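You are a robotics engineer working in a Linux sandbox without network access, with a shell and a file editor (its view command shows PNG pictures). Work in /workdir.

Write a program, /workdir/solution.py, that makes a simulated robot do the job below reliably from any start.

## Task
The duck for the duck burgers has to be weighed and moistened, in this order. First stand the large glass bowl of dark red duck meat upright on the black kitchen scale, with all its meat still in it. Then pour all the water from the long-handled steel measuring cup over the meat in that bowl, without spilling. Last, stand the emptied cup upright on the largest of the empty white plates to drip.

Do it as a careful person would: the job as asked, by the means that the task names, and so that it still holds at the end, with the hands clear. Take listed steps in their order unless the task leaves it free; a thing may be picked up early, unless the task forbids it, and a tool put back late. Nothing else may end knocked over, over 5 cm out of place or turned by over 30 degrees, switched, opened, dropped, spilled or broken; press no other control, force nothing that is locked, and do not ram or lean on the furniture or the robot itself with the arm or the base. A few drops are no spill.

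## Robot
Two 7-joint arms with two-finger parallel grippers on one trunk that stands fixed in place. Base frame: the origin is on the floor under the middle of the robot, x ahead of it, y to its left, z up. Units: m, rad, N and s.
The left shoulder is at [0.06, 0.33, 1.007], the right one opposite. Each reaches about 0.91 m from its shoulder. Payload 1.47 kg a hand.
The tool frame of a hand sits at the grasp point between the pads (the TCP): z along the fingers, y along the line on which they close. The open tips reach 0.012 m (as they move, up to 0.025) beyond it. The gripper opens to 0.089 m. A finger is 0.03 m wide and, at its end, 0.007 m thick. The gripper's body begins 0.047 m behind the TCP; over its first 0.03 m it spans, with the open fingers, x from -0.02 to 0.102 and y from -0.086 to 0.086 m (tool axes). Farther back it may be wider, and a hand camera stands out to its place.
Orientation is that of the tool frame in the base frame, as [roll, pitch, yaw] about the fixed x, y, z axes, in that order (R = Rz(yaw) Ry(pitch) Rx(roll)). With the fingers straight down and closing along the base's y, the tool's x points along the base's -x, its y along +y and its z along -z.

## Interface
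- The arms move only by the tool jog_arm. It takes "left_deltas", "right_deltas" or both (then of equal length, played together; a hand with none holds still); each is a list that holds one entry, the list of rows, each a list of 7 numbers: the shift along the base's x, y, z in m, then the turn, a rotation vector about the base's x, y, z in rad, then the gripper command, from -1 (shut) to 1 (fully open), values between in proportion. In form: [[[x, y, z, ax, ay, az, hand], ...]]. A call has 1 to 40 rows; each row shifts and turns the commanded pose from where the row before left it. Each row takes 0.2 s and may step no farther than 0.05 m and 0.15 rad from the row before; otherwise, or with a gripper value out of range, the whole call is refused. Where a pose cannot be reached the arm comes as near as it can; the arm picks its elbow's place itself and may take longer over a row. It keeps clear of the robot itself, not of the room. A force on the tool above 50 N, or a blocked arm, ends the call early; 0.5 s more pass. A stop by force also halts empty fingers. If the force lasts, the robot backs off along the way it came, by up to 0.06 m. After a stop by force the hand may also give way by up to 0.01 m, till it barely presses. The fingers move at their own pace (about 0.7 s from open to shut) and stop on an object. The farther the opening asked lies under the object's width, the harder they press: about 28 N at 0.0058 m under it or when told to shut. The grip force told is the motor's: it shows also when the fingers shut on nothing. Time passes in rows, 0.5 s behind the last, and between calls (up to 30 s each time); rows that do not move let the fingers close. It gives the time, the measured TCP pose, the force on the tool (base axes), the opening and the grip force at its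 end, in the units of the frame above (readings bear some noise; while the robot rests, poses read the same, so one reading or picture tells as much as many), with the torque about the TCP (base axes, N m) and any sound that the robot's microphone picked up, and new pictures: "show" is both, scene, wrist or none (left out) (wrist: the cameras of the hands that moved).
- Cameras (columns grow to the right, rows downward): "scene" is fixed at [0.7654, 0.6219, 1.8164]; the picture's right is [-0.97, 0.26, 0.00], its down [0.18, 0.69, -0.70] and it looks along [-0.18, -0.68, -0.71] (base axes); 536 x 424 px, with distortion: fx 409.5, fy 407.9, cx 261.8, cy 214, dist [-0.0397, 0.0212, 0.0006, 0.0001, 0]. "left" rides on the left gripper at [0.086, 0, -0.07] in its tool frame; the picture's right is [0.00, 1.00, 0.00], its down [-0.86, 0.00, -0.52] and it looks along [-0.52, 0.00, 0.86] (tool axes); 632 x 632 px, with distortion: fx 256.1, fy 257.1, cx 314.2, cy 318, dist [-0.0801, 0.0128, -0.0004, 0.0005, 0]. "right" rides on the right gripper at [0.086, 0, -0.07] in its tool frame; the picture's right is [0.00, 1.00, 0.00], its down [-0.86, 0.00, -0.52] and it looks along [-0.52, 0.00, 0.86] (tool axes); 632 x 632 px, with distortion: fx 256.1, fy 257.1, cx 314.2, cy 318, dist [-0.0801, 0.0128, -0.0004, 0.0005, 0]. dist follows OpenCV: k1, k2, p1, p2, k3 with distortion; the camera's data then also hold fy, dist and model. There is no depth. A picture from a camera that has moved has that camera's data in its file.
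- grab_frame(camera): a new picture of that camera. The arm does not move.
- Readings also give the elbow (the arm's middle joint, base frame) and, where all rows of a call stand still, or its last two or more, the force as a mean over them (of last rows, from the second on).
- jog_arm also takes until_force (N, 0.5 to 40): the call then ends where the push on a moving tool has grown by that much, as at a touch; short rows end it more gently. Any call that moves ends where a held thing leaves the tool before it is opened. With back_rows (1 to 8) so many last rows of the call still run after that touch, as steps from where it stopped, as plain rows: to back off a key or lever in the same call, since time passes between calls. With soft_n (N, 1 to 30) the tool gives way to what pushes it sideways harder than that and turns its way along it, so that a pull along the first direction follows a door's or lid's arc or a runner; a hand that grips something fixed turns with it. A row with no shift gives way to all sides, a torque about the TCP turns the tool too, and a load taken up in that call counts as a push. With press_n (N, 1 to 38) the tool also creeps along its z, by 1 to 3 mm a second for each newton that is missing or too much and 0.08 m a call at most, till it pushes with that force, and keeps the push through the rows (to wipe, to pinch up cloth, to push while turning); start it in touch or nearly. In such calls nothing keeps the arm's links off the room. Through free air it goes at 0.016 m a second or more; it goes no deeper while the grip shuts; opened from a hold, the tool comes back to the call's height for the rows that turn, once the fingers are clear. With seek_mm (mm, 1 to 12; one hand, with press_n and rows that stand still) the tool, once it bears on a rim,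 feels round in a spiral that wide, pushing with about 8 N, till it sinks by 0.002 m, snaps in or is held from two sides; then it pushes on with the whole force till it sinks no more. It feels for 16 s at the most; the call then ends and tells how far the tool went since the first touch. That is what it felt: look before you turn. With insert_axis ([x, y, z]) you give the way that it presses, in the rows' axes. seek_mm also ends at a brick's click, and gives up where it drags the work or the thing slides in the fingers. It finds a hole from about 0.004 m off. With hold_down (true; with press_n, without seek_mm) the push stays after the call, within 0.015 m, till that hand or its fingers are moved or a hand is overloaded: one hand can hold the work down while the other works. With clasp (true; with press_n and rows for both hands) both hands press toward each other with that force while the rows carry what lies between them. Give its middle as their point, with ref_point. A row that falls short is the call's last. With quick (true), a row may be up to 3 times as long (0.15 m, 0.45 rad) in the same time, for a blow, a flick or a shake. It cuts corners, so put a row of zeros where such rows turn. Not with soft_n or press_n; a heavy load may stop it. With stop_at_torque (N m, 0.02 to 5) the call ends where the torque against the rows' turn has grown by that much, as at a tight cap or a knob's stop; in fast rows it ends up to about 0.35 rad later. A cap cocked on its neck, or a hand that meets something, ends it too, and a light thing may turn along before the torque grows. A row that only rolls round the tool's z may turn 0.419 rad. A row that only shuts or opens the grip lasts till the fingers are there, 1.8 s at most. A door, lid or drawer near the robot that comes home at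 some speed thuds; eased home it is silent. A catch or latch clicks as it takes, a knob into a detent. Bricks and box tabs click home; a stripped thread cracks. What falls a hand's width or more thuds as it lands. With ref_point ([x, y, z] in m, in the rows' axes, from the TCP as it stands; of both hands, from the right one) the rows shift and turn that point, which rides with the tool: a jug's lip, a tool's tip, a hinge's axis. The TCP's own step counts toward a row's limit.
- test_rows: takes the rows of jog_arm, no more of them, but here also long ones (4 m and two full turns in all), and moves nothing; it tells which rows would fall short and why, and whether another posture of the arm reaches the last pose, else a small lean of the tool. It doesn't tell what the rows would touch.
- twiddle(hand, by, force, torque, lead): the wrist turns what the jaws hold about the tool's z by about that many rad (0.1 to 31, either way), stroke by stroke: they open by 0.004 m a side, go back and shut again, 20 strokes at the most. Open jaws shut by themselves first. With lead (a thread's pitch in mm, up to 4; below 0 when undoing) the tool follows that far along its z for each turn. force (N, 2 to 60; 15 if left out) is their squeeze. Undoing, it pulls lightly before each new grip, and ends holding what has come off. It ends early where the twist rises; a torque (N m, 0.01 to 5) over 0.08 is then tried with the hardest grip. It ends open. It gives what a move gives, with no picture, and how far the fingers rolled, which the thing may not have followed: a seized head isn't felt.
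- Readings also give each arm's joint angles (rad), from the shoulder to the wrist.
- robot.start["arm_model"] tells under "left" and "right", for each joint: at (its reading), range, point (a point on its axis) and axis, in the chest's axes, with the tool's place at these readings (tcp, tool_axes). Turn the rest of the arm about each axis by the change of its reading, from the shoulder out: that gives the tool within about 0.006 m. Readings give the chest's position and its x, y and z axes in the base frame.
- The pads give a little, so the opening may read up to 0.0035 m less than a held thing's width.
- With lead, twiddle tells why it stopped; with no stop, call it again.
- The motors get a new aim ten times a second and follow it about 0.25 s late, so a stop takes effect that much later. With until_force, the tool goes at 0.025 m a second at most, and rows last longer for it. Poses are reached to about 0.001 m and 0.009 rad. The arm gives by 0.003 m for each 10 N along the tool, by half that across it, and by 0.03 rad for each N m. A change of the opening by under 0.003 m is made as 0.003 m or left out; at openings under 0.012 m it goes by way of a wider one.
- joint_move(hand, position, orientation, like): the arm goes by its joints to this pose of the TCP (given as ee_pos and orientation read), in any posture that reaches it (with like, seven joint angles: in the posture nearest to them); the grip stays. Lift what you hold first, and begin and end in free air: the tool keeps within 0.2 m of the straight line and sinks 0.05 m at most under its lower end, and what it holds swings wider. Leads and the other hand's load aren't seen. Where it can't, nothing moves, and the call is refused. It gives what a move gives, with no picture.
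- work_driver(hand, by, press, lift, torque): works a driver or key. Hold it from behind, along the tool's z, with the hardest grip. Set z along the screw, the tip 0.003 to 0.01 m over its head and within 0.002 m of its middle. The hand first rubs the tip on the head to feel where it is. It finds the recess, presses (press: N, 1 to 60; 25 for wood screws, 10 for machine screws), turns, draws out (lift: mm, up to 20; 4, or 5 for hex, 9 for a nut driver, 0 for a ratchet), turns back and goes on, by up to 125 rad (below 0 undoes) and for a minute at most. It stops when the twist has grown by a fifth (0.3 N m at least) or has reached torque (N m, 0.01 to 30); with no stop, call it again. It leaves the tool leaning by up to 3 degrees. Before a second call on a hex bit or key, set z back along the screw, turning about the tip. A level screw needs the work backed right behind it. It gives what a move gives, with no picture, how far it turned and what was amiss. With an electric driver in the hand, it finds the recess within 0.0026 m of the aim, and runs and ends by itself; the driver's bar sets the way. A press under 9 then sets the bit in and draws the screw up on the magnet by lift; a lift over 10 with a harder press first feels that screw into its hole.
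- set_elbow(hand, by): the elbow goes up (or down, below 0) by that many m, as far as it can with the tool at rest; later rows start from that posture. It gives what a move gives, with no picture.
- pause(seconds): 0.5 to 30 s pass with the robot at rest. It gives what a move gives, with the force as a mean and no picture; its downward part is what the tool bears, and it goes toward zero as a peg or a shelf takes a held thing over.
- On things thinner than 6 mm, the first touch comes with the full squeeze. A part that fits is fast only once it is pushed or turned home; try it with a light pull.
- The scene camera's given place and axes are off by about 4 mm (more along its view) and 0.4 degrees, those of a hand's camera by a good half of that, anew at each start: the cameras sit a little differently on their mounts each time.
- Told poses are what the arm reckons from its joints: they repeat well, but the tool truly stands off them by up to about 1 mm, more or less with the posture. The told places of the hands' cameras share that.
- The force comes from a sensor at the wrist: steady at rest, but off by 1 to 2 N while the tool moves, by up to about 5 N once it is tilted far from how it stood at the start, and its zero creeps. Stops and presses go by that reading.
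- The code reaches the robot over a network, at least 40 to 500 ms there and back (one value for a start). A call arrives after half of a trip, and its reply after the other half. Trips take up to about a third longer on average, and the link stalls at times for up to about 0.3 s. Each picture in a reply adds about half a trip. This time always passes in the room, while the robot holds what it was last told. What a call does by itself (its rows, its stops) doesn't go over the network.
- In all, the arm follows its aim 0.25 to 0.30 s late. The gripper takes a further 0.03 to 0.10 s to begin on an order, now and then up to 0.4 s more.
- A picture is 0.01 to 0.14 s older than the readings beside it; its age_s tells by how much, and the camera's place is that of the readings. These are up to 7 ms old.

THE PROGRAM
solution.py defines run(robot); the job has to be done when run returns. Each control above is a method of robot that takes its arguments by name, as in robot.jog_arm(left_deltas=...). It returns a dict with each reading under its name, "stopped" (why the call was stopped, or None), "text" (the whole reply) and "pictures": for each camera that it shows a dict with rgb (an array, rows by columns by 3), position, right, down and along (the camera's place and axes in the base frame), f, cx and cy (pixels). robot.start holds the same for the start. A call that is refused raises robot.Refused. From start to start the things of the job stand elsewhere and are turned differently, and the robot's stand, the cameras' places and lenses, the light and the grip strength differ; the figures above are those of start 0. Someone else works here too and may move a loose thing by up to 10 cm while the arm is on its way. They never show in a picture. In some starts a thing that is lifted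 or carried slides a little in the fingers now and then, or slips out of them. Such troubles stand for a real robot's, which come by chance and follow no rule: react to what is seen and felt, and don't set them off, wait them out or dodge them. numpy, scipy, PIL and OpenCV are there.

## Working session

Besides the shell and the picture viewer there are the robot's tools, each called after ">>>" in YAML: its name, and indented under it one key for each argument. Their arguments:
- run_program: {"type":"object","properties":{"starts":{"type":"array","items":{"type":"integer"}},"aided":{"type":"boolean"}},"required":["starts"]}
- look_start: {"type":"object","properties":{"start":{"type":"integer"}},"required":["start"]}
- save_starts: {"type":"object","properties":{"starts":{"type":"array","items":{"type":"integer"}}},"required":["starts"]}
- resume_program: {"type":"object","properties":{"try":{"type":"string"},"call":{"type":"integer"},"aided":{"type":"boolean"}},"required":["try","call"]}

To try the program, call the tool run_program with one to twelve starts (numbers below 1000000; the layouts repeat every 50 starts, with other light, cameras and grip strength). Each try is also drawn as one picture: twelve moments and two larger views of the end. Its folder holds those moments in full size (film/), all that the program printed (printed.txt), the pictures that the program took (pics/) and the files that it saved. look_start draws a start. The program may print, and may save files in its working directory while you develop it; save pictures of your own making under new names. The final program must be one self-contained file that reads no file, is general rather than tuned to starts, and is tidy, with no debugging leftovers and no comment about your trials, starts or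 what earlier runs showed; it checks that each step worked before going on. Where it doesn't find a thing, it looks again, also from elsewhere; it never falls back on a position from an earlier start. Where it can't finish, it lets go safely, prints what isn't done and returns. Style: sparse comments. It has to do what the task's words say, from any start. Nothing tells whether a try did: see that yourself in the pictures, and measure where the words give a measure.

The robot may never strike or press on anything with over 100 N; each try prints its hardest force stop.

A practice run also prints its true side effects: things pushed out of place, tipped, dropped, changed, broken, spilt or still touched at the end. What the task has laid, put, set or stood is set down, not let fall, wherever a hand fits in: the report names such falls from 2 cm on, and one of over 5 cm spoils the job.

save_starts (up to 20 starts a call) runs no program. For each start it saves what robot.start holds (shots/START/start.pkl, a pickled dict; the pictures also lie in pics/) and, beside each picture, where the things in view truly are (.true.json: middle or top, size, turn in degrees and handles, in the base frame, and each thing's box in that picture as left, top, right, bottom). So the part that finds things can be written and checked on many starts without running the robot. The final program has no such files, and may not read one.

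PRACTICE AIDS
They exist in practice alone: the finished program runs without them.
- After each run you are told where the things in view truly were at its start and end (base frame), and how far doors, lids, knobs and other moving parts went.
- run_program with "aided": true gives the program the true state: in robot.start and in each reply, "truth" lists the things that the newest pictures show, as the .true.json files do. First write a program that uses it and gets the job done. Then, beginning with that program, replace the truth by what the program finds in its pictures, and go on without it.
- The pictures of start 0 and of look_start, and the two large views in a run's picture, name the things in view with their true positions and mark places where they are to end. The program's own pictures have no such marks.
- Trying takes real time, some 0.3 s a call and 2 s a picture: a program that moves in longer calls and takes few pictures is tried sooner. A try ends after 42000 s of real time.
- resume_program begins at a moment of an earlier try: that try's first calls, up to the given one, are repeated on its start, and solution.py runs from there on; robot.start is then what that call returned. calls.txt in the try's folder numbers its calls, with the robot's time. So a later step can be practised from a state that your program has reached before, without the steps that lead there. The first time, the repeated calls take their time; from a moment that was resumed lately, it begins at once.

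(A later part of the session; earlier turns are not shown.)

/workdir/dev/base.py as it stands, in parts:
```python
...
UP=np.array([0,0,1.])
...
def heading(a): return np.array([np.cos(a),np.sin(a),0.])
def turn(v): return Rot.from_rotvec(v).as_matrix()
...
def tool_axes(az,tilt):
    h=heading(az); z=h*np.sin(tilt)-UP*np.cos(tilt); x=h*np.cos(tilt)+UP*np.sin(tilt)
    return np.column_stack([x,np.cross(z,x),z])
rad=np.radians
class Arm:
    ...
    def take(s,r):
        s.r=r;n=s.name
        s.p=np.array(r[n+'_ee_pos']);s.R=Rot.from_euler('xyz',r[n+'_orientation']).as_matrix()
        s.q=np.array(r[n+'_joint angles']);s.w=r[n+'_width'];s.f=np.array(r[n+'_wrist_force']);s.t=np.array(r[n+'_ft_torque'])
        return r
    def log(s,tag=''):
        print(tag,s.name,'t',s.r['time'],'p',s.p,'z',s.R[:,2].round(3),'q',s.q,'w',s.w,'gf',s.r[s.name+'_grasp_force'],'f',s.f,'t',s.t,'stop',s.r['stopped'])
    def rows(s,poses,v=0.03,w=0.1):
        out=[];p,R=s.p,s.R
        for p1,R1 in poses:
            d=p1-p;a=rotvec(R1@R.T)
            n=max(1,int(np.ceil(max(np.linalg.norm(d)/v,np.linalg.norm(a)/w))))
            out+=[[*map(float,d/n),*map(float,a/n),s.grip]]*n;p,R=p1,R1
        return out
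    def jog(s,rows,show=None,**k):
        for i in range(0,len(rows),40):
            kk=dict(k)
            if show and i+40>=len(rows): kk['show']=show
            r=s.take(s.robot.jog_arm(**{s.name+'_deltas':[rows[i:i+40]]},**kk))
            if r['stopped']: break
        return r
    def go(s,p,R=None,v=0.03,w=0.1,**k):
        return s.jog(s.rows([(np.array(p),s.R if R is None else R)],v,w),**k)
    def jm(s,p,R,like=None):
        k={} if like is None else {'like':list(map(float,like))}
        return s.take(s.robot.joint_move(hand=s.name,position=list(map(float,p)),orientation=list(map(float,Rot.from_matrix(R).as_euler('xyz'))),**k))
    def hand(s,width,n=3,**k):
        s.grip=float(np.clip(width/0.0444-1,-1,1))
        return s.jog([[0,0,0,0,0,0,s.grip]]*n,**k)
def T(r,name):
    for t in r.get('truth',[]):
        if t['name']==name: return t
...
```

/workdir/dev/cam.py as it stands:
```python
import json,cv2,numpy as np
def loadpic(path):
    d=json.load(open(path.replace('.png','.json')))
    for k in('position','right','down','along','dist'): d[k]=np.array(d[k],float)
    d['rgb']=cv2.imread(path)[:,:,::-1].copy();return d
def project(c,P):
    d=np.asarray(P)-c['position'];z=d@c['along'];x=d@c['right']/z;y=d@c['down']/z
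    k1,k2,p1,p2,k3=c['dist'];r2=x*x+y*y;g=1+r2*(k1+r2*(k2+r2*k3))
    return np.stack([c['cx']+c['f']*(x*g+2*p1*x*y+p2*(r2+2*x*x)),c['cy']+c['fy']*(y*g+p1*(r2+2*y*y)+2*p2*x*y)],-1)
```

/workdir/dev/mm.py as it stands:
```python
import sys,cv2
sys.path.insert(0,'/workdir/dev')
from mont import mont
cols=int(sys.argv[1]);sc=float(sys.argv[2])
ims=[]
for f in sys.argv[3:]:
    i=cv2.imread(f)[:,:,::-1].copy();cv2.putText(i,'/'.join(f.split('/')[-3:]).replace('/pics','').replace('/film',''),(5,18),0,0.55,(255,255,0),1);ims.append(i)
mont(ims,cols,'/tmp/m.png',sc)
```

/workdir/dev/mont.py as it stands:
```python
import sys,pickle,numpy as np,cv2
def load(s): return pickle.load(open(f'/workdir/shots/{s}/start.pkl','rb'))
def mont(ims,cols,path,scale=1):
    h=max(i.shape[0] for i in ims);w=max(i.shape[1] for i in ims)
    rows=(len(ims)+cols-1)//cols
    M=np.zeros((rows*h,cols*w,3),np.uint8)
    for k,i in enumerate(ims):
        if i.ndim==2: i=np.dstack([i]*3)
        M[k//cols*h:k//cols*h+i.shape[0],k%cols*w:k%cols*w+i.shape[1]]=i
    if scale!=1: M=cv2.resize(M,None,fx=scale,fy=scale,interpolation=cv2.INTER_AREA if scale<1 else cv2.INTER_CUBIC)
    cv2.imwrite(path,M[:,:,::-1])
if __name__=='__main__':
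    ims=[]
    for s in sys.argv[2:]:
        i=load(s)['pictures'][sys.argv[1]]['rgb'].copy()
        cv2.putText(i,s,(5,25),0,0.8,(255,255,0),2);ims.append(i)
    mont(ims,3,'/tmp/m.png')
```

View /tmp/m.png

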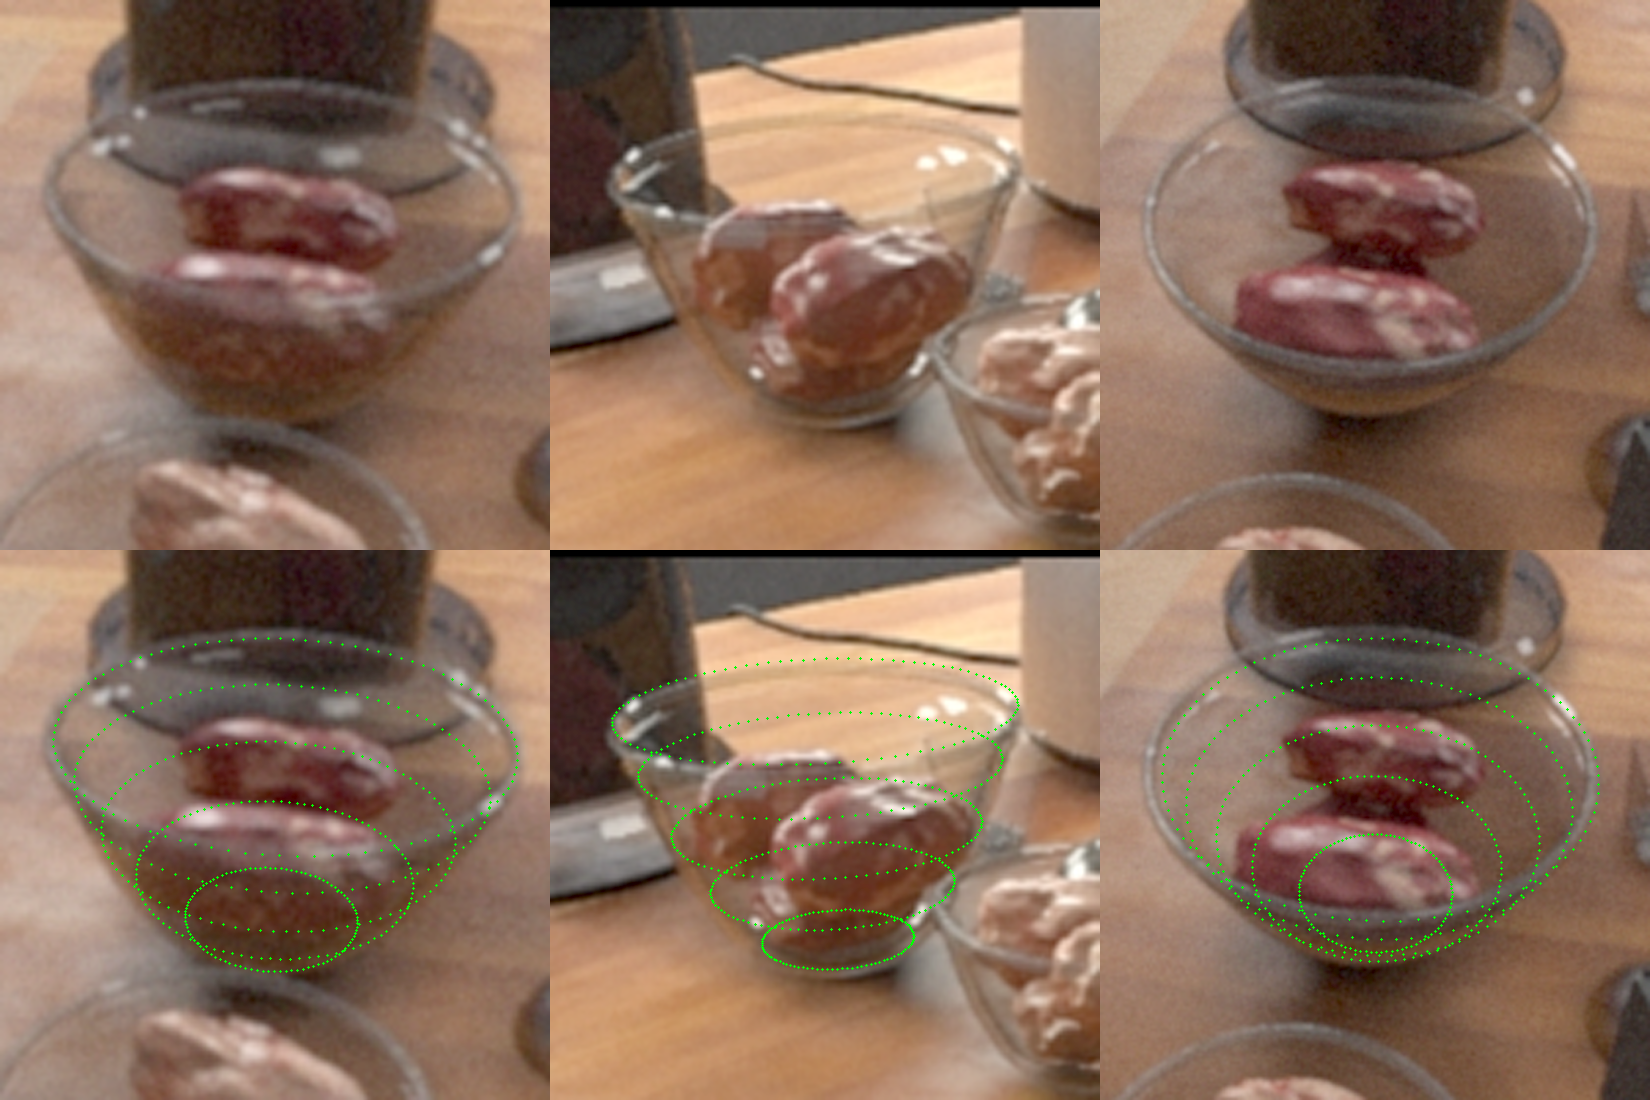

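```bash
cd /workdir && for s in 1 3; do sed -e "s/'size[^]]*], //; s/ q \[[^]]*\]//; s/'name': //" runs/005_start$s/printed.txt | grep -v duck | sed -n 10,16p| cut -c1-170; done; cd runs/005_start0/pics; rm /tmp/m.png; python3 /workdir/dev/mm.py 3 0.7 004_right.png 005_right.png 009_right.png 010_right.png 012_right.png 012_scene.png
```

```text
pause right t 20.4 p [ 0.7338 -0.1555  1.0194] z [ 0.73   0.147 -0.668] w 0.0084 gf 27.6 f [ 0.4  0.4 -5.2] t [ 0.28  0.23 -0.06] stop None
lift right t 22.8 p [ 0.7342 -0.1558  1.0813] z [ 0.733  0.144 -0.664] w 0.0084 gf 28.3 f [ 0.5  0.2 -5.6] t [ 0.31  0.2  -0.03] stop None
    {'large glass bowl', 'centre': [0.772, -0.217, 1.046], 'yaw': 92.0, 'tilt': 3, 'foot_top_z': [1.002, 1.09]}
over right t 29.9 p [0.4002 0.2758 1.0767] z [ 0.428  0.615 -0.663] w 0.0088 gf 27.9 f [ 0.8  0.2 -5.4] t [0.06 0.45 0.04] stop None
    {'large glass bowl', 'centre': [0.471, 0.256, 1.039], 'yaw': 134.0, 'tilt': 4, 'foot_top_z': [0.994, 1.083]}
low right t 32.3 p [0.3971 0.283  1.0336] z [ 0.415  0.622 -0.664] w 0.0088 gf 28.2 f [ 0.2  0.2 -5.2] t [0.08 0.4  0.01] stop None
    {'large glass bowl', 'centre': [0.468, 0.264, 0.995], 'yaw': 135.0, 'tilt': 4, 'foot_top_z': [0.95, 1.04]}
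pause right t 15.6 p [ 0.8837 -0.2047  1.0182] z [ 0.725  0.157 -0.671] w 0.0087 gf 25.7 f [-0.3 -0.8 -5. ] t [0.45 0.22 0.07] stop None
lift right t 17.6 p [ 0.8832 -0.206   1.0822] z [ 0.734  0.142 -0.664] w 0.0087 gf 25.7 f [ 0.  -0.7 -4.7] t [0.42 0.27 0.05] stop None
    {'large glass bowl', 'centre': [0.921, -0.267, 1.044], 'yaw': 92.0, 'tilt': 3, 'foot_top_z': [1.001, 1.087]}
over right t 23.9 p [0.5475 0.2334 1.0786] z [ 0.422  0.621 -0.661] w 0.0087 gf 25.7 f [ 0.3  0.5 -5.6] t [0.1 0.4 0. ] stop None
    {'large glass bowl', 'centre': [0.617, 0.217, 1.04], 'yaw': 137.0, 'tilt': 3, 'foot_top_z': [0.997, 1.083]}
low right t 25.6 p [0.5464 0.2334 1.0333] z [ 0.417  0.617 -0.668] w 0.0091 gf 25.8 f [ 0.4 -0.3 -5.3] t [0.15 0.42 0.02] stop None
    {'large glass bowl', 'centre': [0.616, 0.217, 0.995], 'yaw': 137.0, 'tilt': 3, 'foot_top_z': [0.951, 1.039]}
```

View /tmp/m.png

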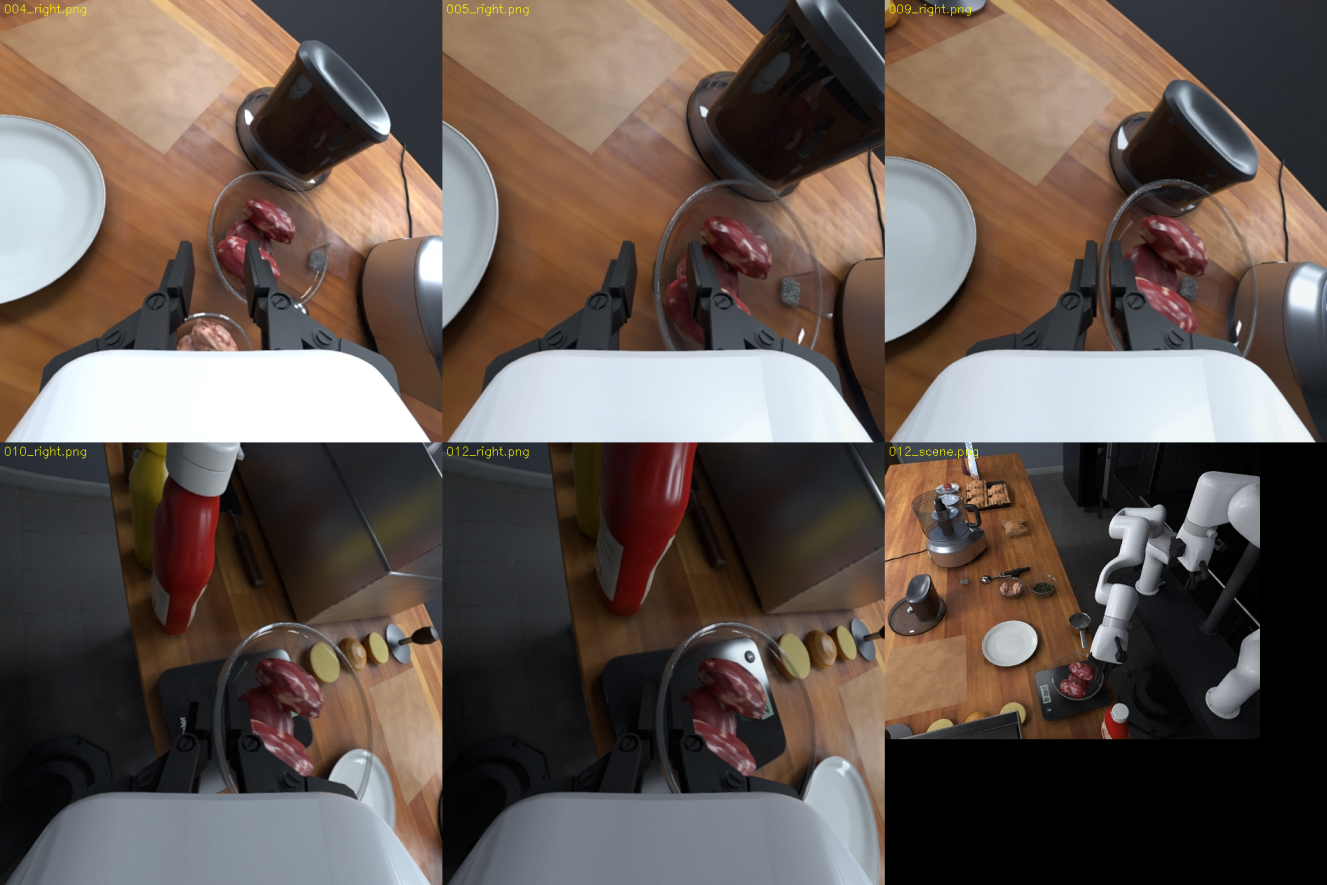

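```bash
cd /workdir && cat > dev/e3.py <<'E'
def show(r,*names):
    for t in r['truth']:
        if any(n in t['name'] for n in names): print('   ',{k:v for k,v in t.items() if k not in('box','size')})
def run(robot):
    R=Arm(robot,'right')
    st=robot.start
    b=np.array(T(st,'large glass bowl')['centre']);pl=[t for t in st['truth'] if t['name']=='side plate' and 'top' in t][0]['top']
    c=T(st,'measuring cup');hy=rad(c['yaw']);cc=np.array(c['centre'])-0.0435*heading(hy);cc[2]=.93
    az=hy-rad(40);A=tool_axes(az,rad(55));p=cc+UP*0.034-0.003*heading(az)
    r=R.go(p-0.07*A[:,2],A,show='wrist');R.log('pre');show(r,'cup')
    r=R.go(p,A,v=0.01,show='wrist');R.log('at');show(r,'cup')
    r=R.hand(0.07,show='both');R.log('shut');show(r,'cup')
    r=R.go(p+0.02*UP,A,v=0.005,show='wrist');R.log('lift');show(r,'cup')
    R.take(robot.pause(seconds=2));R.log('pause')
    r=R.go(p+0.105*UP,A,v=0.01)
    l=heading(az-rad(45));k=np.cross(UP,l);lip=cc+UP*.052+l*.039
    def pose(al,h):
        C=turn(k*al);z=C@A[:,2];C=turn(UP*(rad(42)-np.arctan2(z[1],z[0])))@C
        return np.array([b[0],b[1],h])+C@(p-lip),C@A
    r=R.go(*pose(0,1.087),v=0.012,w=0.05,show='both');R.log('over');show(r,'cup','large')
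    for a in range(10,125,10):
        r=R.go(*pose(rad(a),1.087-0.02*min(1,a/50)),v=0.012,w=0.04,show='both' if a%20==0 else 'wrist')
        R.take(robot.pause(seconds=1));R.log('a%d'%a);show(r,'cup','large')
    print(r['text'])
    r=R.jog(R.rows([pose(rad(a),1.087-0.02*min(1,a/50)) for a in range(110,-1,-10)]),show='both');R.log('back');show(r,'cup')
    Y=turn(UP*(np.arctan2(pl[1]+.33,pl[0]-.06)-az));p2=np.array(pl)+Y@(p-cc);A2=Y@A
    r=R.go(p2+0.1*UP-0.03*heading(.5),A2,v=0.02,show='both');R.log('over');show(r,'cup')
    r=R.go(p2+0.015*UP,A2,v=0.01,show='wrist');R.log('low');show(r,'cup')
    R.take(robot.pause(seconds=2));R.log('pause')
    r=R.go(p2-0.005*UP,A2,v=0.002,until_force=3,show='both');R.log('down');show(r,'cup')
    r=R.hand(0.089,show='both');R.log('open');show(r,'cup')
    r=R.go(R.p-0.08*A2[:,2],A2,v=0.01,show='both');R.log('back');show(r,'cup')
E
cat dev/base.py dev/e3.py > solution.py
```

```text
(no output)
```

>>> resume_program:
  try: "005_start0"
  call: 15
  aided: true

```text
start 0: the program ran to its end; ended at 129 s after 38 calls; force stops 0; side effects: none; picture: runs/006_start0/film.png
truly, at the start (base frame, m): large glass bowl middle [0.92, -0.269, 0.968], turned 90.0 degrees; kitchen scale pan top [0.617, 0.215, 0.948], turned 90.0 degrees; measuring cup middle [0.545, 0.024, 0.956], turned 83.0 degrees; side plate top [0.805, -0.01, 0.936], turned 70.0 degrees; tomato ketchup bottle flip lid middle [0.565, 0.39, 1.13], turned to -0.0 degrees (shut 0.0, open 150.0)
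truly, at the end (base frame, m): large glass bowl middle [0.615, 0.216, 0.986], turned 135.0 degrees; kitchen scale pan top [0.617, 0.215, 0.948], turned 90.0 degrees; measuring cup middle [0.827, 0.029, 0.962], turned 66.0 degrees; side plate top [0.805, -0.01, 0.936], turned 70.0 degrees; side plate middle [0.805, -0.01, 0.94], turned 70.0 degrees; duck fat piece middle [0.742, -0.263, 0.967]; small glass bowl middle [0.768, -0.27, 0.956], turned 90.0 degrees; duck fat piece middle [0.767, -0.268, 0.947]; glass herb bowl middle [0.635, -0.25, 0.958], turned 90.0 degrees; duck fat piece middle [0.794, -0.276, 0.962]; duck meat piece middle [0.591, 0.192, 0.991]; kitchen scale middle [0.635, 0.215, 0.939], turned 90.0 degrees; duck meat piece middle [0.614, 0.217, 0.966]; duck meat piece middle [0.641, 0.24, 0.989]; bun heel middle [0.83, 0.254, 0.938]; kitchen scale tare button middle [0.721, 0.27, 0.949], slid to -0.0 (shut 0.0, open 0.002)
truly, parts that move: tomato ketchup bottle flip lid turns from 0 (shut) to 150 (open) degrees: -0 at the start, -0 to -0 on the way, -0 at the end; scoop thumb lever turns from 0 (shut) to 12 (open) degrees: -0 at the start, -0 to -0 on the way, -0 at the end; kitchen scale tare button slides from 0 (shut) to 2 (open) mm: -0 at the start, -0 to -0 on the way, -0 at the end
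614, 0.569, 0.351, 1.621, 0.497, -0.461, 1.862]
right_elbow: [0.213, -0.2, 1.2272]
right joints allow a turn about the tool's z of: [3.491, -6.283]
chest position: [-0.0001, 0.0, 1.0068]
chest axes: [[1.0, 0.0, 0.0], [0.0, 1.0, 0.0], [0.0, 0.0, 1.0]]
back right t 112.5 p [0.5734 0.2165 1.0691] z [ 0.61   0.543 -0.577] q [ 1.073  0.442 -0.291  1.662  0.044  0.103  0.099] w 0.078 gf 24.7 f [ 0.7  0.3 -1.7] t [0.09 0.01 0.02] stop None
    {'name': 'measuring cup', 'centre': [0.584, 0.264, 1.064], 'yaw': 84.0, 'tilt': 2, 'foot_top_z': [1.036, 1.093], 'handles': [[0.59, 0.313, 1.087]]}
over right t 116.4 p [ 0.7771 -0.0255  1.0705] z [ 0.753  0.326 -0.572] q [ 0.496  0.529 -0.101  1.506  0.202  0.15  -0.159] w 0.078 gf 24.4 f [ 0.  -0.2 -1.9] t [ 0.1  -0.09  0.05] stop None
    {'name': 'measuring cup', 'centre': [0.803, 0.016, 1.066], 'yaw': 65.0, 'tilt': 2, 'foot_top_z': [1.038, 1.094], 'handles': [[0.823, 0.061, 1.089]]}
low right t 119.2 p [ 0.8019 -0.0115  0.986 ] z [ 0.753  0.325 -0.572] q [ 0.461  0.728 -0.049  1.429  0.211  0.023 -0.175] w 0.078 gf 24.2 f [ 0.   0.3 -1.8] t [ 0.06 -0.08 -0.02] stop None
    {'name': 'measuring cup', 'centre': [0.827, 0.03, 0.982], 'yaw': 65.0, 'tilt': 2, 'foot_top_z': [0.954, 1.01], 'handles': [[0.848, 0.075, 1.005]]}
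pause right t 121.8 p [ 0.8017 -0.0114  0.986 ] z [ 0.753  0.325 -0.572] q [ 0.461  0.728 -0.049  1.431  0.211  0.023 -0.175] w 0.078 gf 24.7 f [ 0.1  0.3 -1.8] t [ 0.06 -0.07 -0.02] stop None
down right t 124.6 p [ 0.8015 -0.0111  0.9666] z [ 0.755  0.329 -0.568] q [ 0.447  0.756 -0.026  1.443  0.211 -0.024 -0.185] w 0.078 gf 24.0 f [0.2 0.8 0.2] t [ 0.12 -0.18  0.05] stop None
    {'name': 'measuring cup', 'centre': [0.827, 0.031, 0.962], 'yaw': 65.0, 'tilt': 1, 'foot_top_z': [0.935, 0.99], 'handles': [[0.848, 0.075, 0.986]]}
open right t 126.2 p [ 0.8018 -0.0113  0.9649] z [ 0.756  0.322 -0.569] q [ 0.463  0.759 -0.045  1.443  0.215 -0.026 -0.173] w 0.0888 gf 0.1 f [ 0.   0.3 -1.1] t [ 0.07 -0.09 -0.02] stop None
    {'name': 'measuring cup', 'centre': [0.827, 0.029, 0.962], 'yaw': 66.0, 'tilt': 0, 'foot_top_z': [0.936, 0.988], 'handles': [[0.847, 0.074, 0.986]]}
back right t 128.7 p [ 0.7416 -0.0368  1.0111] z [ 0.754  0.318 -0.575] q [ 0.48   0.475 -0.054  1.766  0.218 -0.058 -0.18 ] w 0.0888 gf 0.0 f [ 0.5  0.3 -1. ] t [ 0.09 -0.05  0.01] stop None
    {'name': 'measuring cup', 'centre': [0.827, 0.029, 0.962], 'yaw': 66.0, 'tilt': 0, 'foot_top_z': [0.936, 0.988], 'handles': [[0.847, 0.074, 0.986]]}
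```

```bash
cd /workdir; sed -e "s/'name': //; s/, 'handles.*//" runs/006_start0/printed.txt | grep -v large | head -42 | cut -c1-215; ls runs/006_start0/pics | grep png | tr '\n' ' '
```

```text
pre right t 46.1 p [ 0.4955 -0.0616  1.0042] z [ 0.601  0.554 -0.576] q [ 0.548 -0.206  0.106  2.412  1.81   0.091 -1.845] w 0.0888 gf 0.1 f [ 0.3  0.  -1. ] t [ 0.12 -0.02  0.02] stop None
    {'measuring cup', 'centre': [0.545, 0.024, 0.956], 'yaw': 83.0, 'tilt': 0, 'foot_top_z': [0.93, 0.982]
at right t 48.4 p [ 0.5384 -0.0216  0.9644] z [ 0.595  0.561 -0.575] q [ 0.511  0.061  0.136  2.182  2.152  0.099 -2.222] w 0.0888 gf 0.1 f [ 0.5 -0.2 -1.3] t [ 0.17 -0.04  0.07] stop None
    {'measuring cup', 'centre': [0.545, 0.024, 0.956], 'yaw': 83.0, 'tilt': 0, 'foot_top_z': [0.93, 0.982]
shut right t 49.9 p [ 0.5379 -0.0215  0.9646] z [ 0.596  0.56  -0.575] q [ 0.511  0.059  0.138  2.182  2.152  0.099 -2.22 ] w 0.0791 gf 23.4 f [-0.1 -0.3 -1.1] t [ 0.21 -0.05  0.07] stop None
    {'measuring cup', 'centre': [0.547, 0.023, 0.956], 'yaw': 82.0, 'tilt': 0, 'foot_top_z': [0.93, 0.982]
lift right t 51.4 p [ 0.5375 -0.0208  0.9842] z [ 0.595  0.56  -0.577] q [ 0.51   0.023  0.157  2.196  1.979  0.077 -2.033] w 0.0791 gf 23.3 f [-0.2  0.  -3. ] t [ 0.16 -0.1  -0.01] stop None
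    {'measuring cup', 'centre': [0.547, 0.024, 0.976], 'yaw': 82.0, 'tilt': 0, 'foot_top_z': [0.949, 1.002]
pause right t 54.1 p [ 0.5378 -0.0209  0.9844] z [ 0.595  0.56  -0.577] q [ 0.51   0.023  0.157  2.194  1.977  0.077 -2.033] w 0.0791 gf 23.5 f [-0.1  0.1 -2.8] t [ 0.14 -0.09 -0.01] stop None
over right t 61.3 p [0.5756 0.216  1.0685] z [ 0.611  0.544 -0.575] q [ 1.031  0.442 -0.25   1.66  -0.005  0.099  0.133] w 0.0791 gf 22.9 f [ 0.8 -0.2 -2.6] t [ 0.13 -0.01  0.07] stop None
    {'measuring cup', 'centre': [0.586, 0.261, 1.06], 'yaw': 81.0, 'tilt': 0, 'foot_top_z': [1.034, 1.086]
a10 right t 64.9 p [0.571  0.2209 1.0731] z [ 0.556  0.501 -0.664] q [ 1.047  0.452 -0.26   1.55   0.054  0.309  0.255] w 0.0791 gf 22.8 f [-0.1  0.3 -2.5] t [ 0.07 -0.06 -0.03] stop None
    {'measuring cup', 'centre': [0.584, 0.265, 1.063], 'yaw': 75.0, 'tilt': 10, 'foot_top_z': [1.03, 1.097]
a20 right t 68.5 p [0.5713 0.2273 1.0757] z [ 0.503  0.456 -0.734] q [ 1.058  0.504 -0.283  1.403  0.101  0.508  0.417] w 0.0791 gf 23.4 f [-0.1  0.2 -2.4] t [ 0.07 -0.04 -0.02] stop None
    {'measuring cup', 'centre': [0.589, 0.269, 1.065], 'yaw': 68.0, 'tilt': 19, 'foot_top_z': [1.025, 1.105]
a30 right t 72.1 p [0.575  0.2345 1.08  ] z [ 0.456  0.41  -0.79 ] q [ 1.059  0.588 -0.316  1.211  0.152  0.709  0.648] w 0.0791 gf 23.5 f [-0.2  0.  -2.3] t [ 0.09 -0.04  0.  ] stop None
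    {'measuring cup', 'centre': [0.598, 0.274, 1.068], 'yaw': 57.0, 'tilt': 30, 'foot_top_z': [1.022, 1.115]
a40 right t 76.0 p [0.5806 0.2429 1.084 ] z [ 0.435  0.392 -0.811] q [ 1.056  0.672 -0.351  1.051  0.202  0.826  0.915] w 0.0791 gf 23.3 f [ 0.1 -0.2 -2. ] t [0.09 0.02 0.03] stop None
    {'measuring cup', 'centre': [0.61, 0.278, 1.073], 'yaw': 45.0, 'tilt': 40, 'foot_top_z': [1.023, 1.123]
a50 right t 80.2 p [0.59   0.2474 1.0876] z [ 0.437  0.388 -0.811] q [ 1.051  0.737 -0.391  0.941  0.253  0.88   1.203] w 0.0791 gf 22.8 f [ 0.   0.3 -1.8] t [0.02 0.   0.  ] stop None
    {'measuring cup', 'centre': [0.626, 0.275, 1.077], 'yaw': 31.0, 'tilt': 50, 'foot_top_z': [1.024, 1.129]
a60 right t 84.1 p [0.5998 0.2491 1.0934] z [ 0.456  0.412 -0.789] q [ 1.054  0.756 -0.426  0.925  0.302  0.848  1.454] w 0.0791 gf 22.9 f [ 0.1  0.1 -1.7] t [0.07 0.   0.  ] stop None
    {'measuring cup', 'centre': [0.641, 0.27, 1.083], 'yaw': 20.0, 'tilt': 60, 'foot_top_z': [1.03, 1.137]
a70 right t 87.8 p [0.6068 0.2451 1.1004] z [ 0.498  0.453 -0.74 ] q [ 1.094  0.707 -0.466  1.044  0.347  0.716  1.656] w 0.0791 gf 23.0 f [ 0.3  0.3 -1.4] t [0.04 0.04 0.01] stop None
    {'measuring cup', 'centre': [0.65, 0.261, 1.09], 'yaw': 10.0, 'tilt': 70, 'foot_top_z': [1.037, 1.143]
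a80 right t 91.3 p [0.6115 0.2409 1.1041] z [ 0.55   0.495 -0.672] q [ 1.145  0.658 -0.503  1.189  0.393  0.538  1.808] w 0.0791 gf 23.0 f [ 0.4  0.2 -1.7] t [0.09 0.01 0.03] stop None
    {'measuring cup', 'centre': [0.657, 0.251, 1.095], 'yaw': 2.0, 'tilt': 80, 'foot_top_z': [1.044, 1.146]
a90 right t 94.8 p [0.6146 0.235  1.1086] z [ 0.608  0.541 -0.581] q [ 1.183  0.609 -0.51   1.335  0.463  0.326  1.892] w 0.0791 gf 22.5 f [ 0.1 -0.1 -1.9] t [ 0.17 -0.04  0.03] stop None
    {'measuring cup', 'centre': [0.661, 0.241, 1.102], 'yaw': -3.0, 'tilt': 90, 'foot_top_z': [1.055, 1.149]
a100 right t 98.6 p [0.6138 0.2264 1.1104] z [ 0.657  0.594 -0.465] q [ 1.154  0.559 -0.412  1.471  0.585  0.079  1.871] w 0.0784 gf 25.9 f [ 0.3  0.1 -2. ] t [ 0.16 -0.05  0.03] stop None
    {'measuring cup', 'centre': [0.661, 0.228, 1.103], 'yaw': -6.0, 'tilt': 100, 'foot_top_z': [1.054, 1.153]
a110 right t 101.9 p [0.6128 0.2197 1.1118] z [ 0.697  0.625 -0.35 ] q [ 0.977  0.531 -0.126  1.539  0.688 -0.166  1.78 ] w 0.0784 gf 26.0 f [ 0.4 -0.1 -2.2] t [ 0.19 -0.09  0.06] stop None
    {'measuring cup', 'centre': [0.661, 0.22, 1.105], 'yaw': -8.0, 'tilt': 110, 'foot_top_z': [1.053, 1.158]
a120 right t 105.2 p [0.6121 0.2117 1.1115] z [ 0.727  0.654 -0.212] q [ 0.616  0.569  0.349  1.62   0.499 -0.459  1.862] w 0.0784 gf 26.0 f [ 0.1  0.1 -2.6] t [ 0.23 -0.14  0.03] stop None
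    {'measuring cup', 'centre': [0.661, 0.21, 1.107], 'yaw': -9.0, 'tilt': 120, 'foot_top_z': [1.054, 1.16]
time: 103.5
left_ee_pos: [0.2949, 0.1249, 1.2833]
left_orientation: [3.14, 0.0, -3.141]
left_wrist_force: [-0.1, 0.0, 0.0]
left_ft_torque: [0.0, -0.01, 0.0]
left_width: 0.0888
left_grasp_force: 0.0
021_right.png 021_scene.png 022_right.png 023_right.png 025_right.png 025_scene.png 026_right.png 030_right.png 030_scene.png 031_right.png 033_right.png 033_scene.png 035_right.png 038_right.png 038_scene.png 040_right.png 043_right.png 043_scene.png 045_right.png 048_right.png 048_scene.png 050_right.png 053_right.png 053_scene.png 055_right.png 057_right.png 057_scene.png 059_right.png 059_scene.png 060_right.png 060_scene.png 061_right.png 063_right.png 063_scene.png 064_right.png 064_scene.png 065_right.png 065_scene.png 
```

View /workdir/runs/006_start0/film.png

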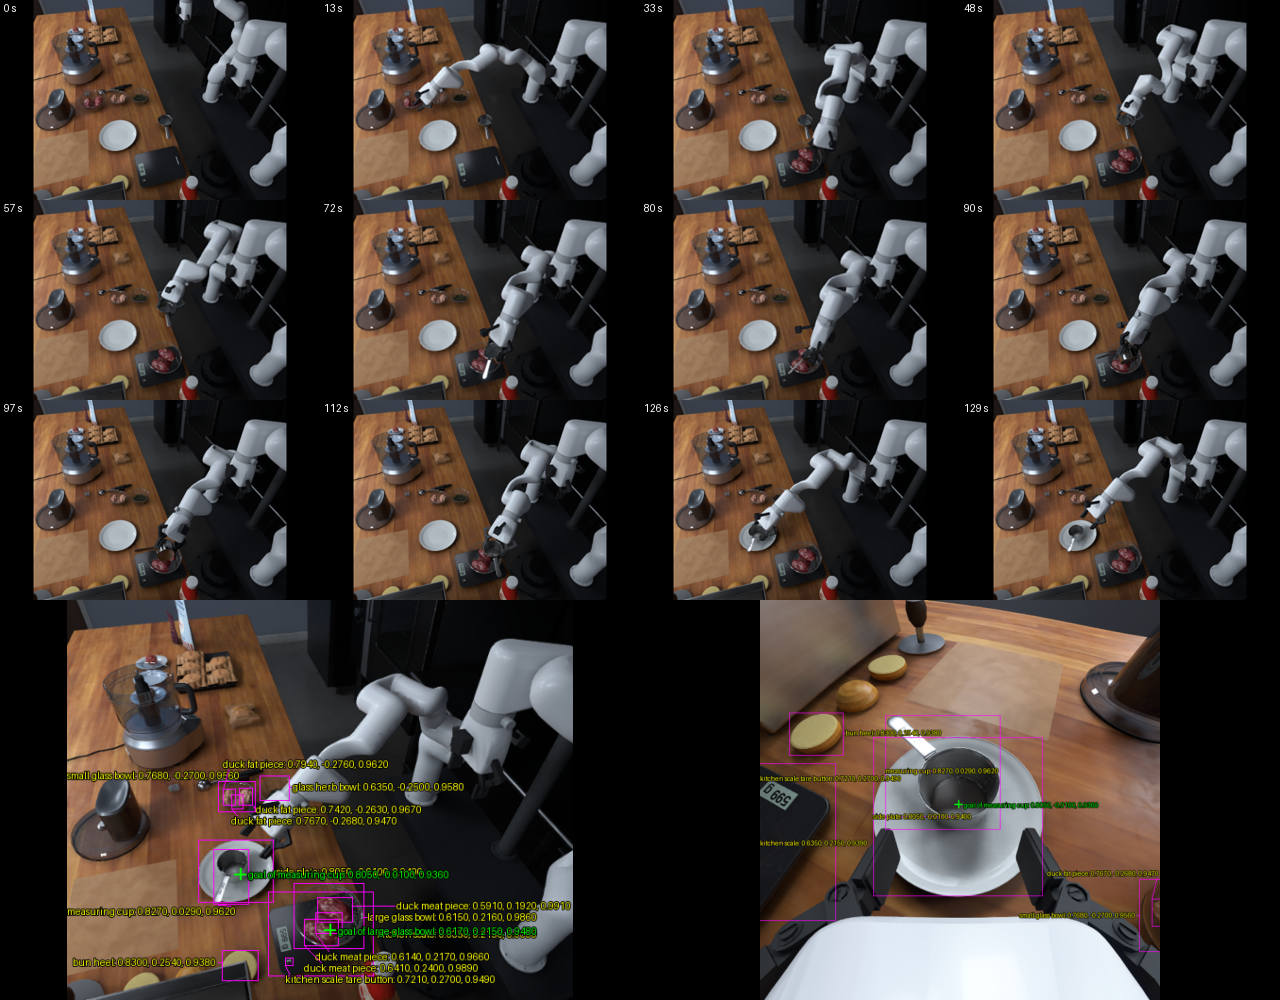

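```bash
cd /workdir/runs/006_start0/pics; rm -f /tmp/m.png; python3 /workdir/dev/mm.py 3 0.8 021_right.png 023_right.png 030_right.png 035_right.png 038_right.png 040_right.png 043_right.png 048_right.png 055_right.png
```

```text
(no output)
```

View /tmp/m.png

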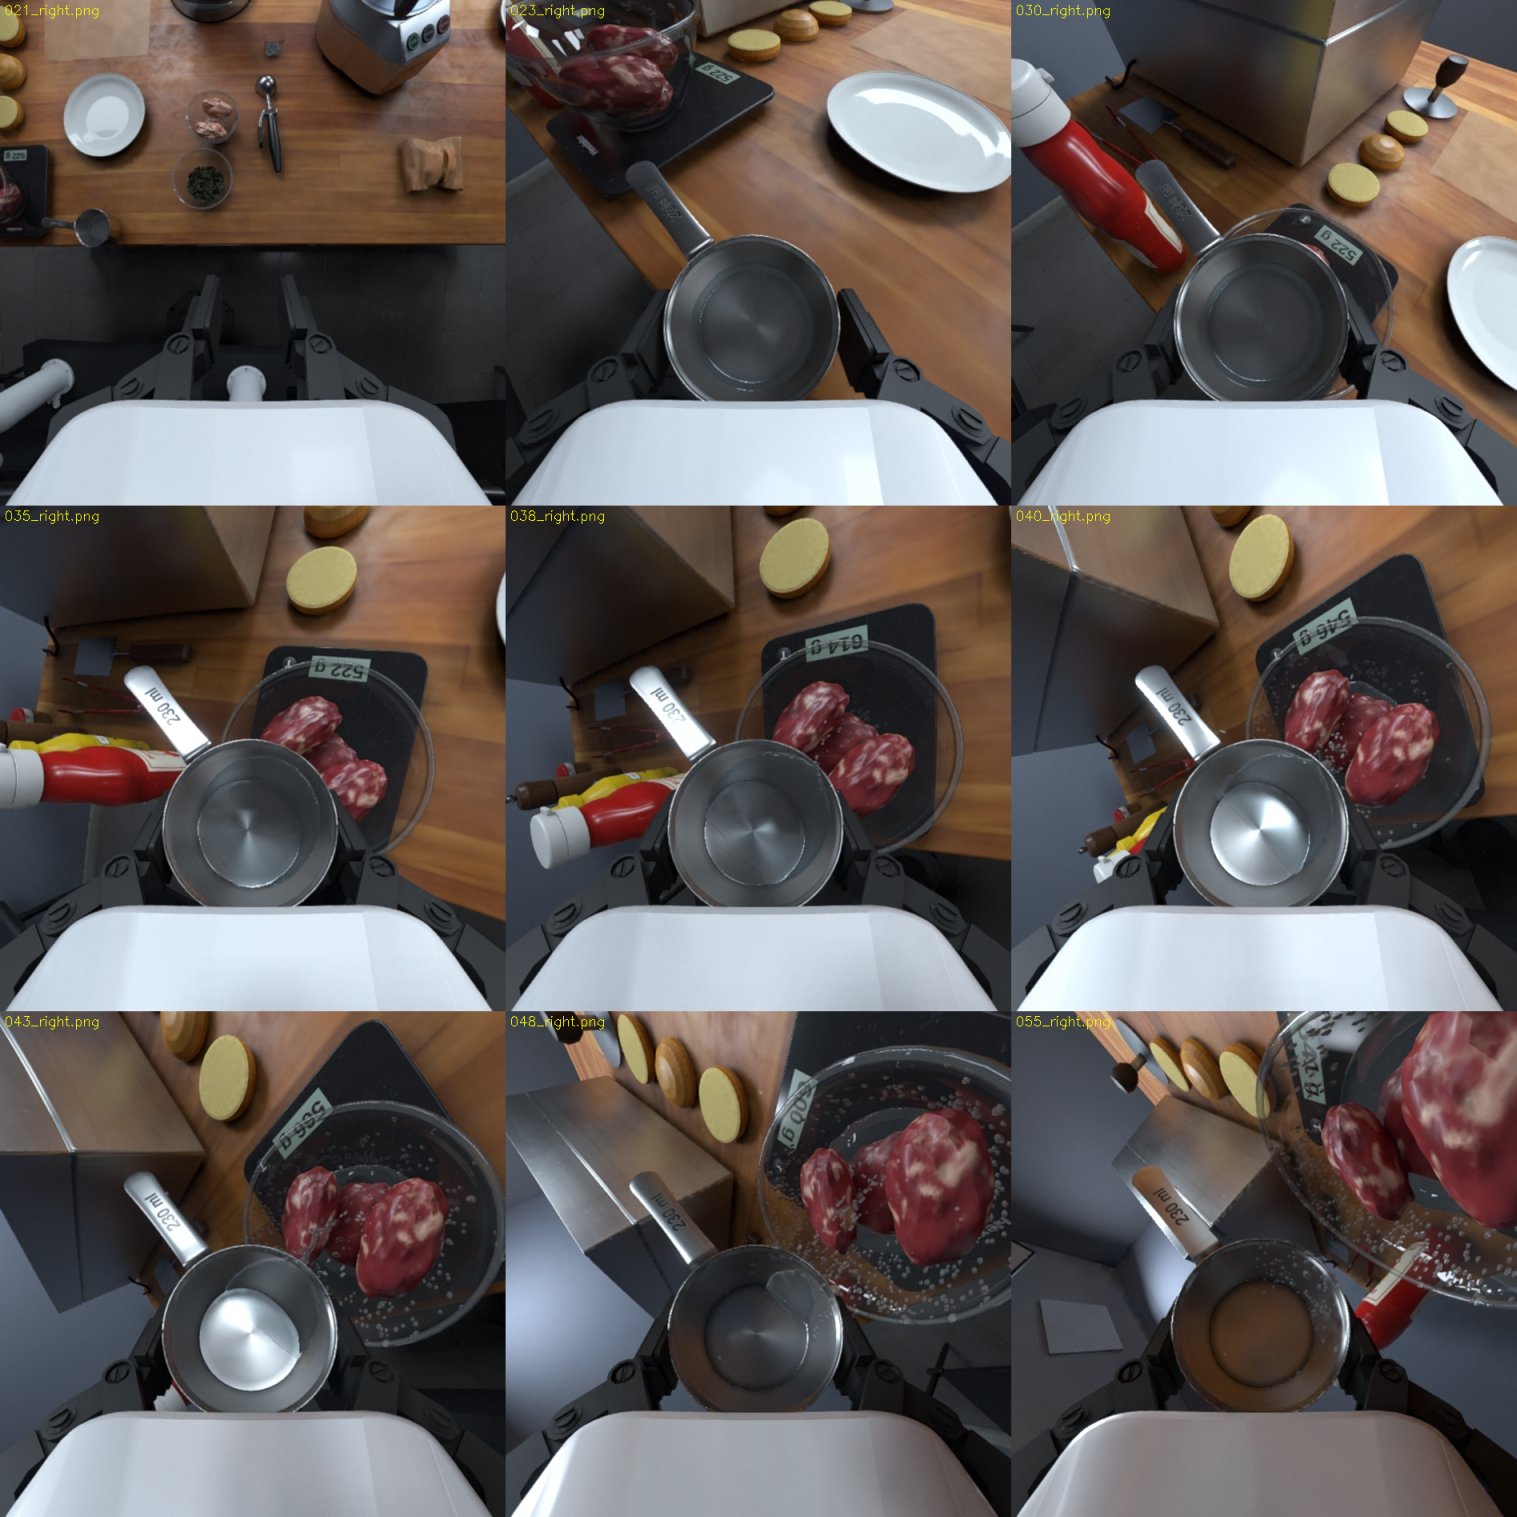

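```bash
cd /workdir; cat >> dev/cam.py <<'E'
def ortho(c,mid,half,res):
    g=np.arange(half,-half,-res)
    X,Y=np.meshgrid(mid[0]+g,mid[1]+g,indexing='ij')
    uv=project(c,np.dstack([X,Y,0*X+mid[2]])).astype(np.float32)
    return cv2.remap(c['rgb'],uv[...,0],uv[...,1],cv2.INTER_CUBIC)
E
cat > /tmp/z.py <<'E'
import sys;sys.path.insert(0,'/workdir/dev')
from mont import *;from cam import *
ims=[]
for n in [30,31,33,35,38,40,43,45,48,50,53,55,57,59,65]:
    c=loadpic(f'/workdir/runs/006_start0/pics/{n:03d}_right.png')
    im=ortho(c,[.715,.215,.948],.045,.0003)[::-1,::-1].copy();cv2.putText(im,str(n),(5,25),0,.8,(255,255,0),2);ims.append(im)
for n in [38,48,53,57]:
    c=loadpic(f'/workdir/runs/006_start0/pics/{n:03d}_scene.png');u=project(c,[.6,.2,1.06]).astype(int)
    im=cv2.resize(c['rgb'][u[1]-60:u[1]+60,u[0]-60:u[0]+60],(300,300),interpolation=cv2.INTER_CUBIC);ims.append((255*(im/255)**.55).astype(np.uint8))
mont(ims,5,'/tmp/m.png')
E
rm /tmp/m.png; python3 /tmp/z.py; grep large runs/006_start0/printed.txt | cut -c1-120 | uniq -c
```

```text
     13     {'name': 'large glass bowl', 'centre': [0.615, 0.216, 0.986], 'yaw': 135.0, 'tilt': 0, 'foot_top_z': [0.948, 1.024]}
```

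View /tmp/m.png

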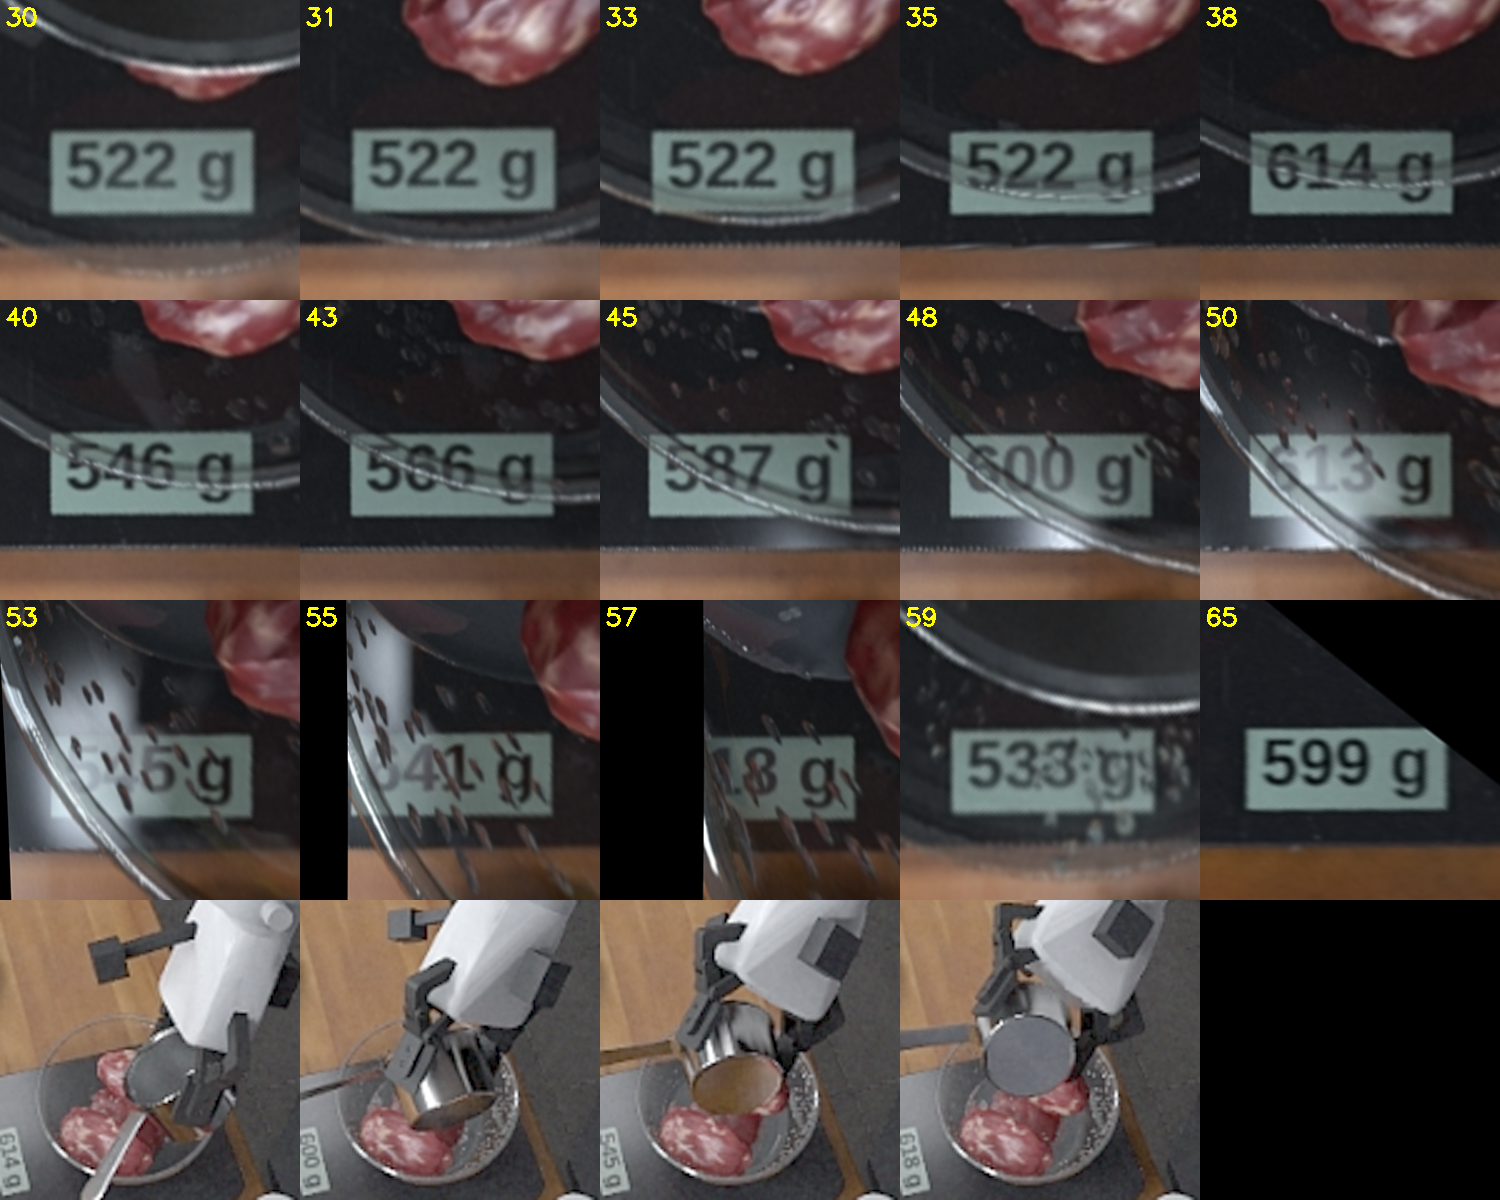

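```bash
cd /workdir && cat > dev/e4.py <<'E'
import time
def show(r,*names):
    for t in r['truth']:
        if any(n in t['name'] for n in names): print('   ',{k:v for k,v in t.items() if k not in('box','size','name')})
def run(robot):
    L,R=Arm(robot,'left'),Arm(robot,'right')
    st=robot.start
    R.jm([0.30,-0.50,1.33],tool_axes(rad(30),rad(55)),like=[-.7,-.4,0,1.5,0.8,1.2,-.5]);R.log()
    L.jm([0.30,0.50,1.33],tool_axes(rad(-30),rad(55)),like=[-.7,-.4,0,1.5,0.8,1.2,-.5]);L.log()
    for c in('left','right','scene'): robot.grab_frame(camera=c)
    t=time.time()
    r=robot.test_rows(left_deltas=[[[.3,-.3,-.2,0,0,0,1],[.5,0,0,0,0,0,1],[-.5,0,0,0,0,0,1],[0,0,0,0,0,3,1]]]);print({k:v for k,v in r.items() if k!='truth'},time.time()-t)
    r=robot.test_rows(left_deltas=[[[.3,-.3,-.2,0,0,0,1]]]);print({k:v for k,v in r.items() if k!='truth'})
    c=T(st,'measuring cup');hy=rad(c['yaw']);cc=np.array(c['centre'])-0.0435*heading(hy);cc[2]=.93
    for phi,th in((180,50),(212,50),(180,56)):
        az=hy-rad(phi);A=tool_axes(az,rad(th));p=cc+UP*0.046-0.001*heading(az)
        r=L.go(p-0.1*A[:,2],A,show='wrist');show(r,'cup')
        r=L.go(p,A,v=0.005,until_force=5,show='both');L.log('at');show(r,'cup')
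        r=L.hand(0.07,show='both');L.log('shut');show(r,'cup')
        r=L.go(p+0.02*UP,A,v=0.005,show='wrist');L.log('lift');show(r,'cup')
        r=L.go(p-0.008*UP,A,v=0.002,until_force=3,show='wrist');L.log('down');show(r,'cup')
        r=L.hand(0.089)
        r=L.go(p-0.1*A[:,2],A,v=.01)
E
cat dev/base.py dev/e4.py > solution.py
```

```text
(no output)
```

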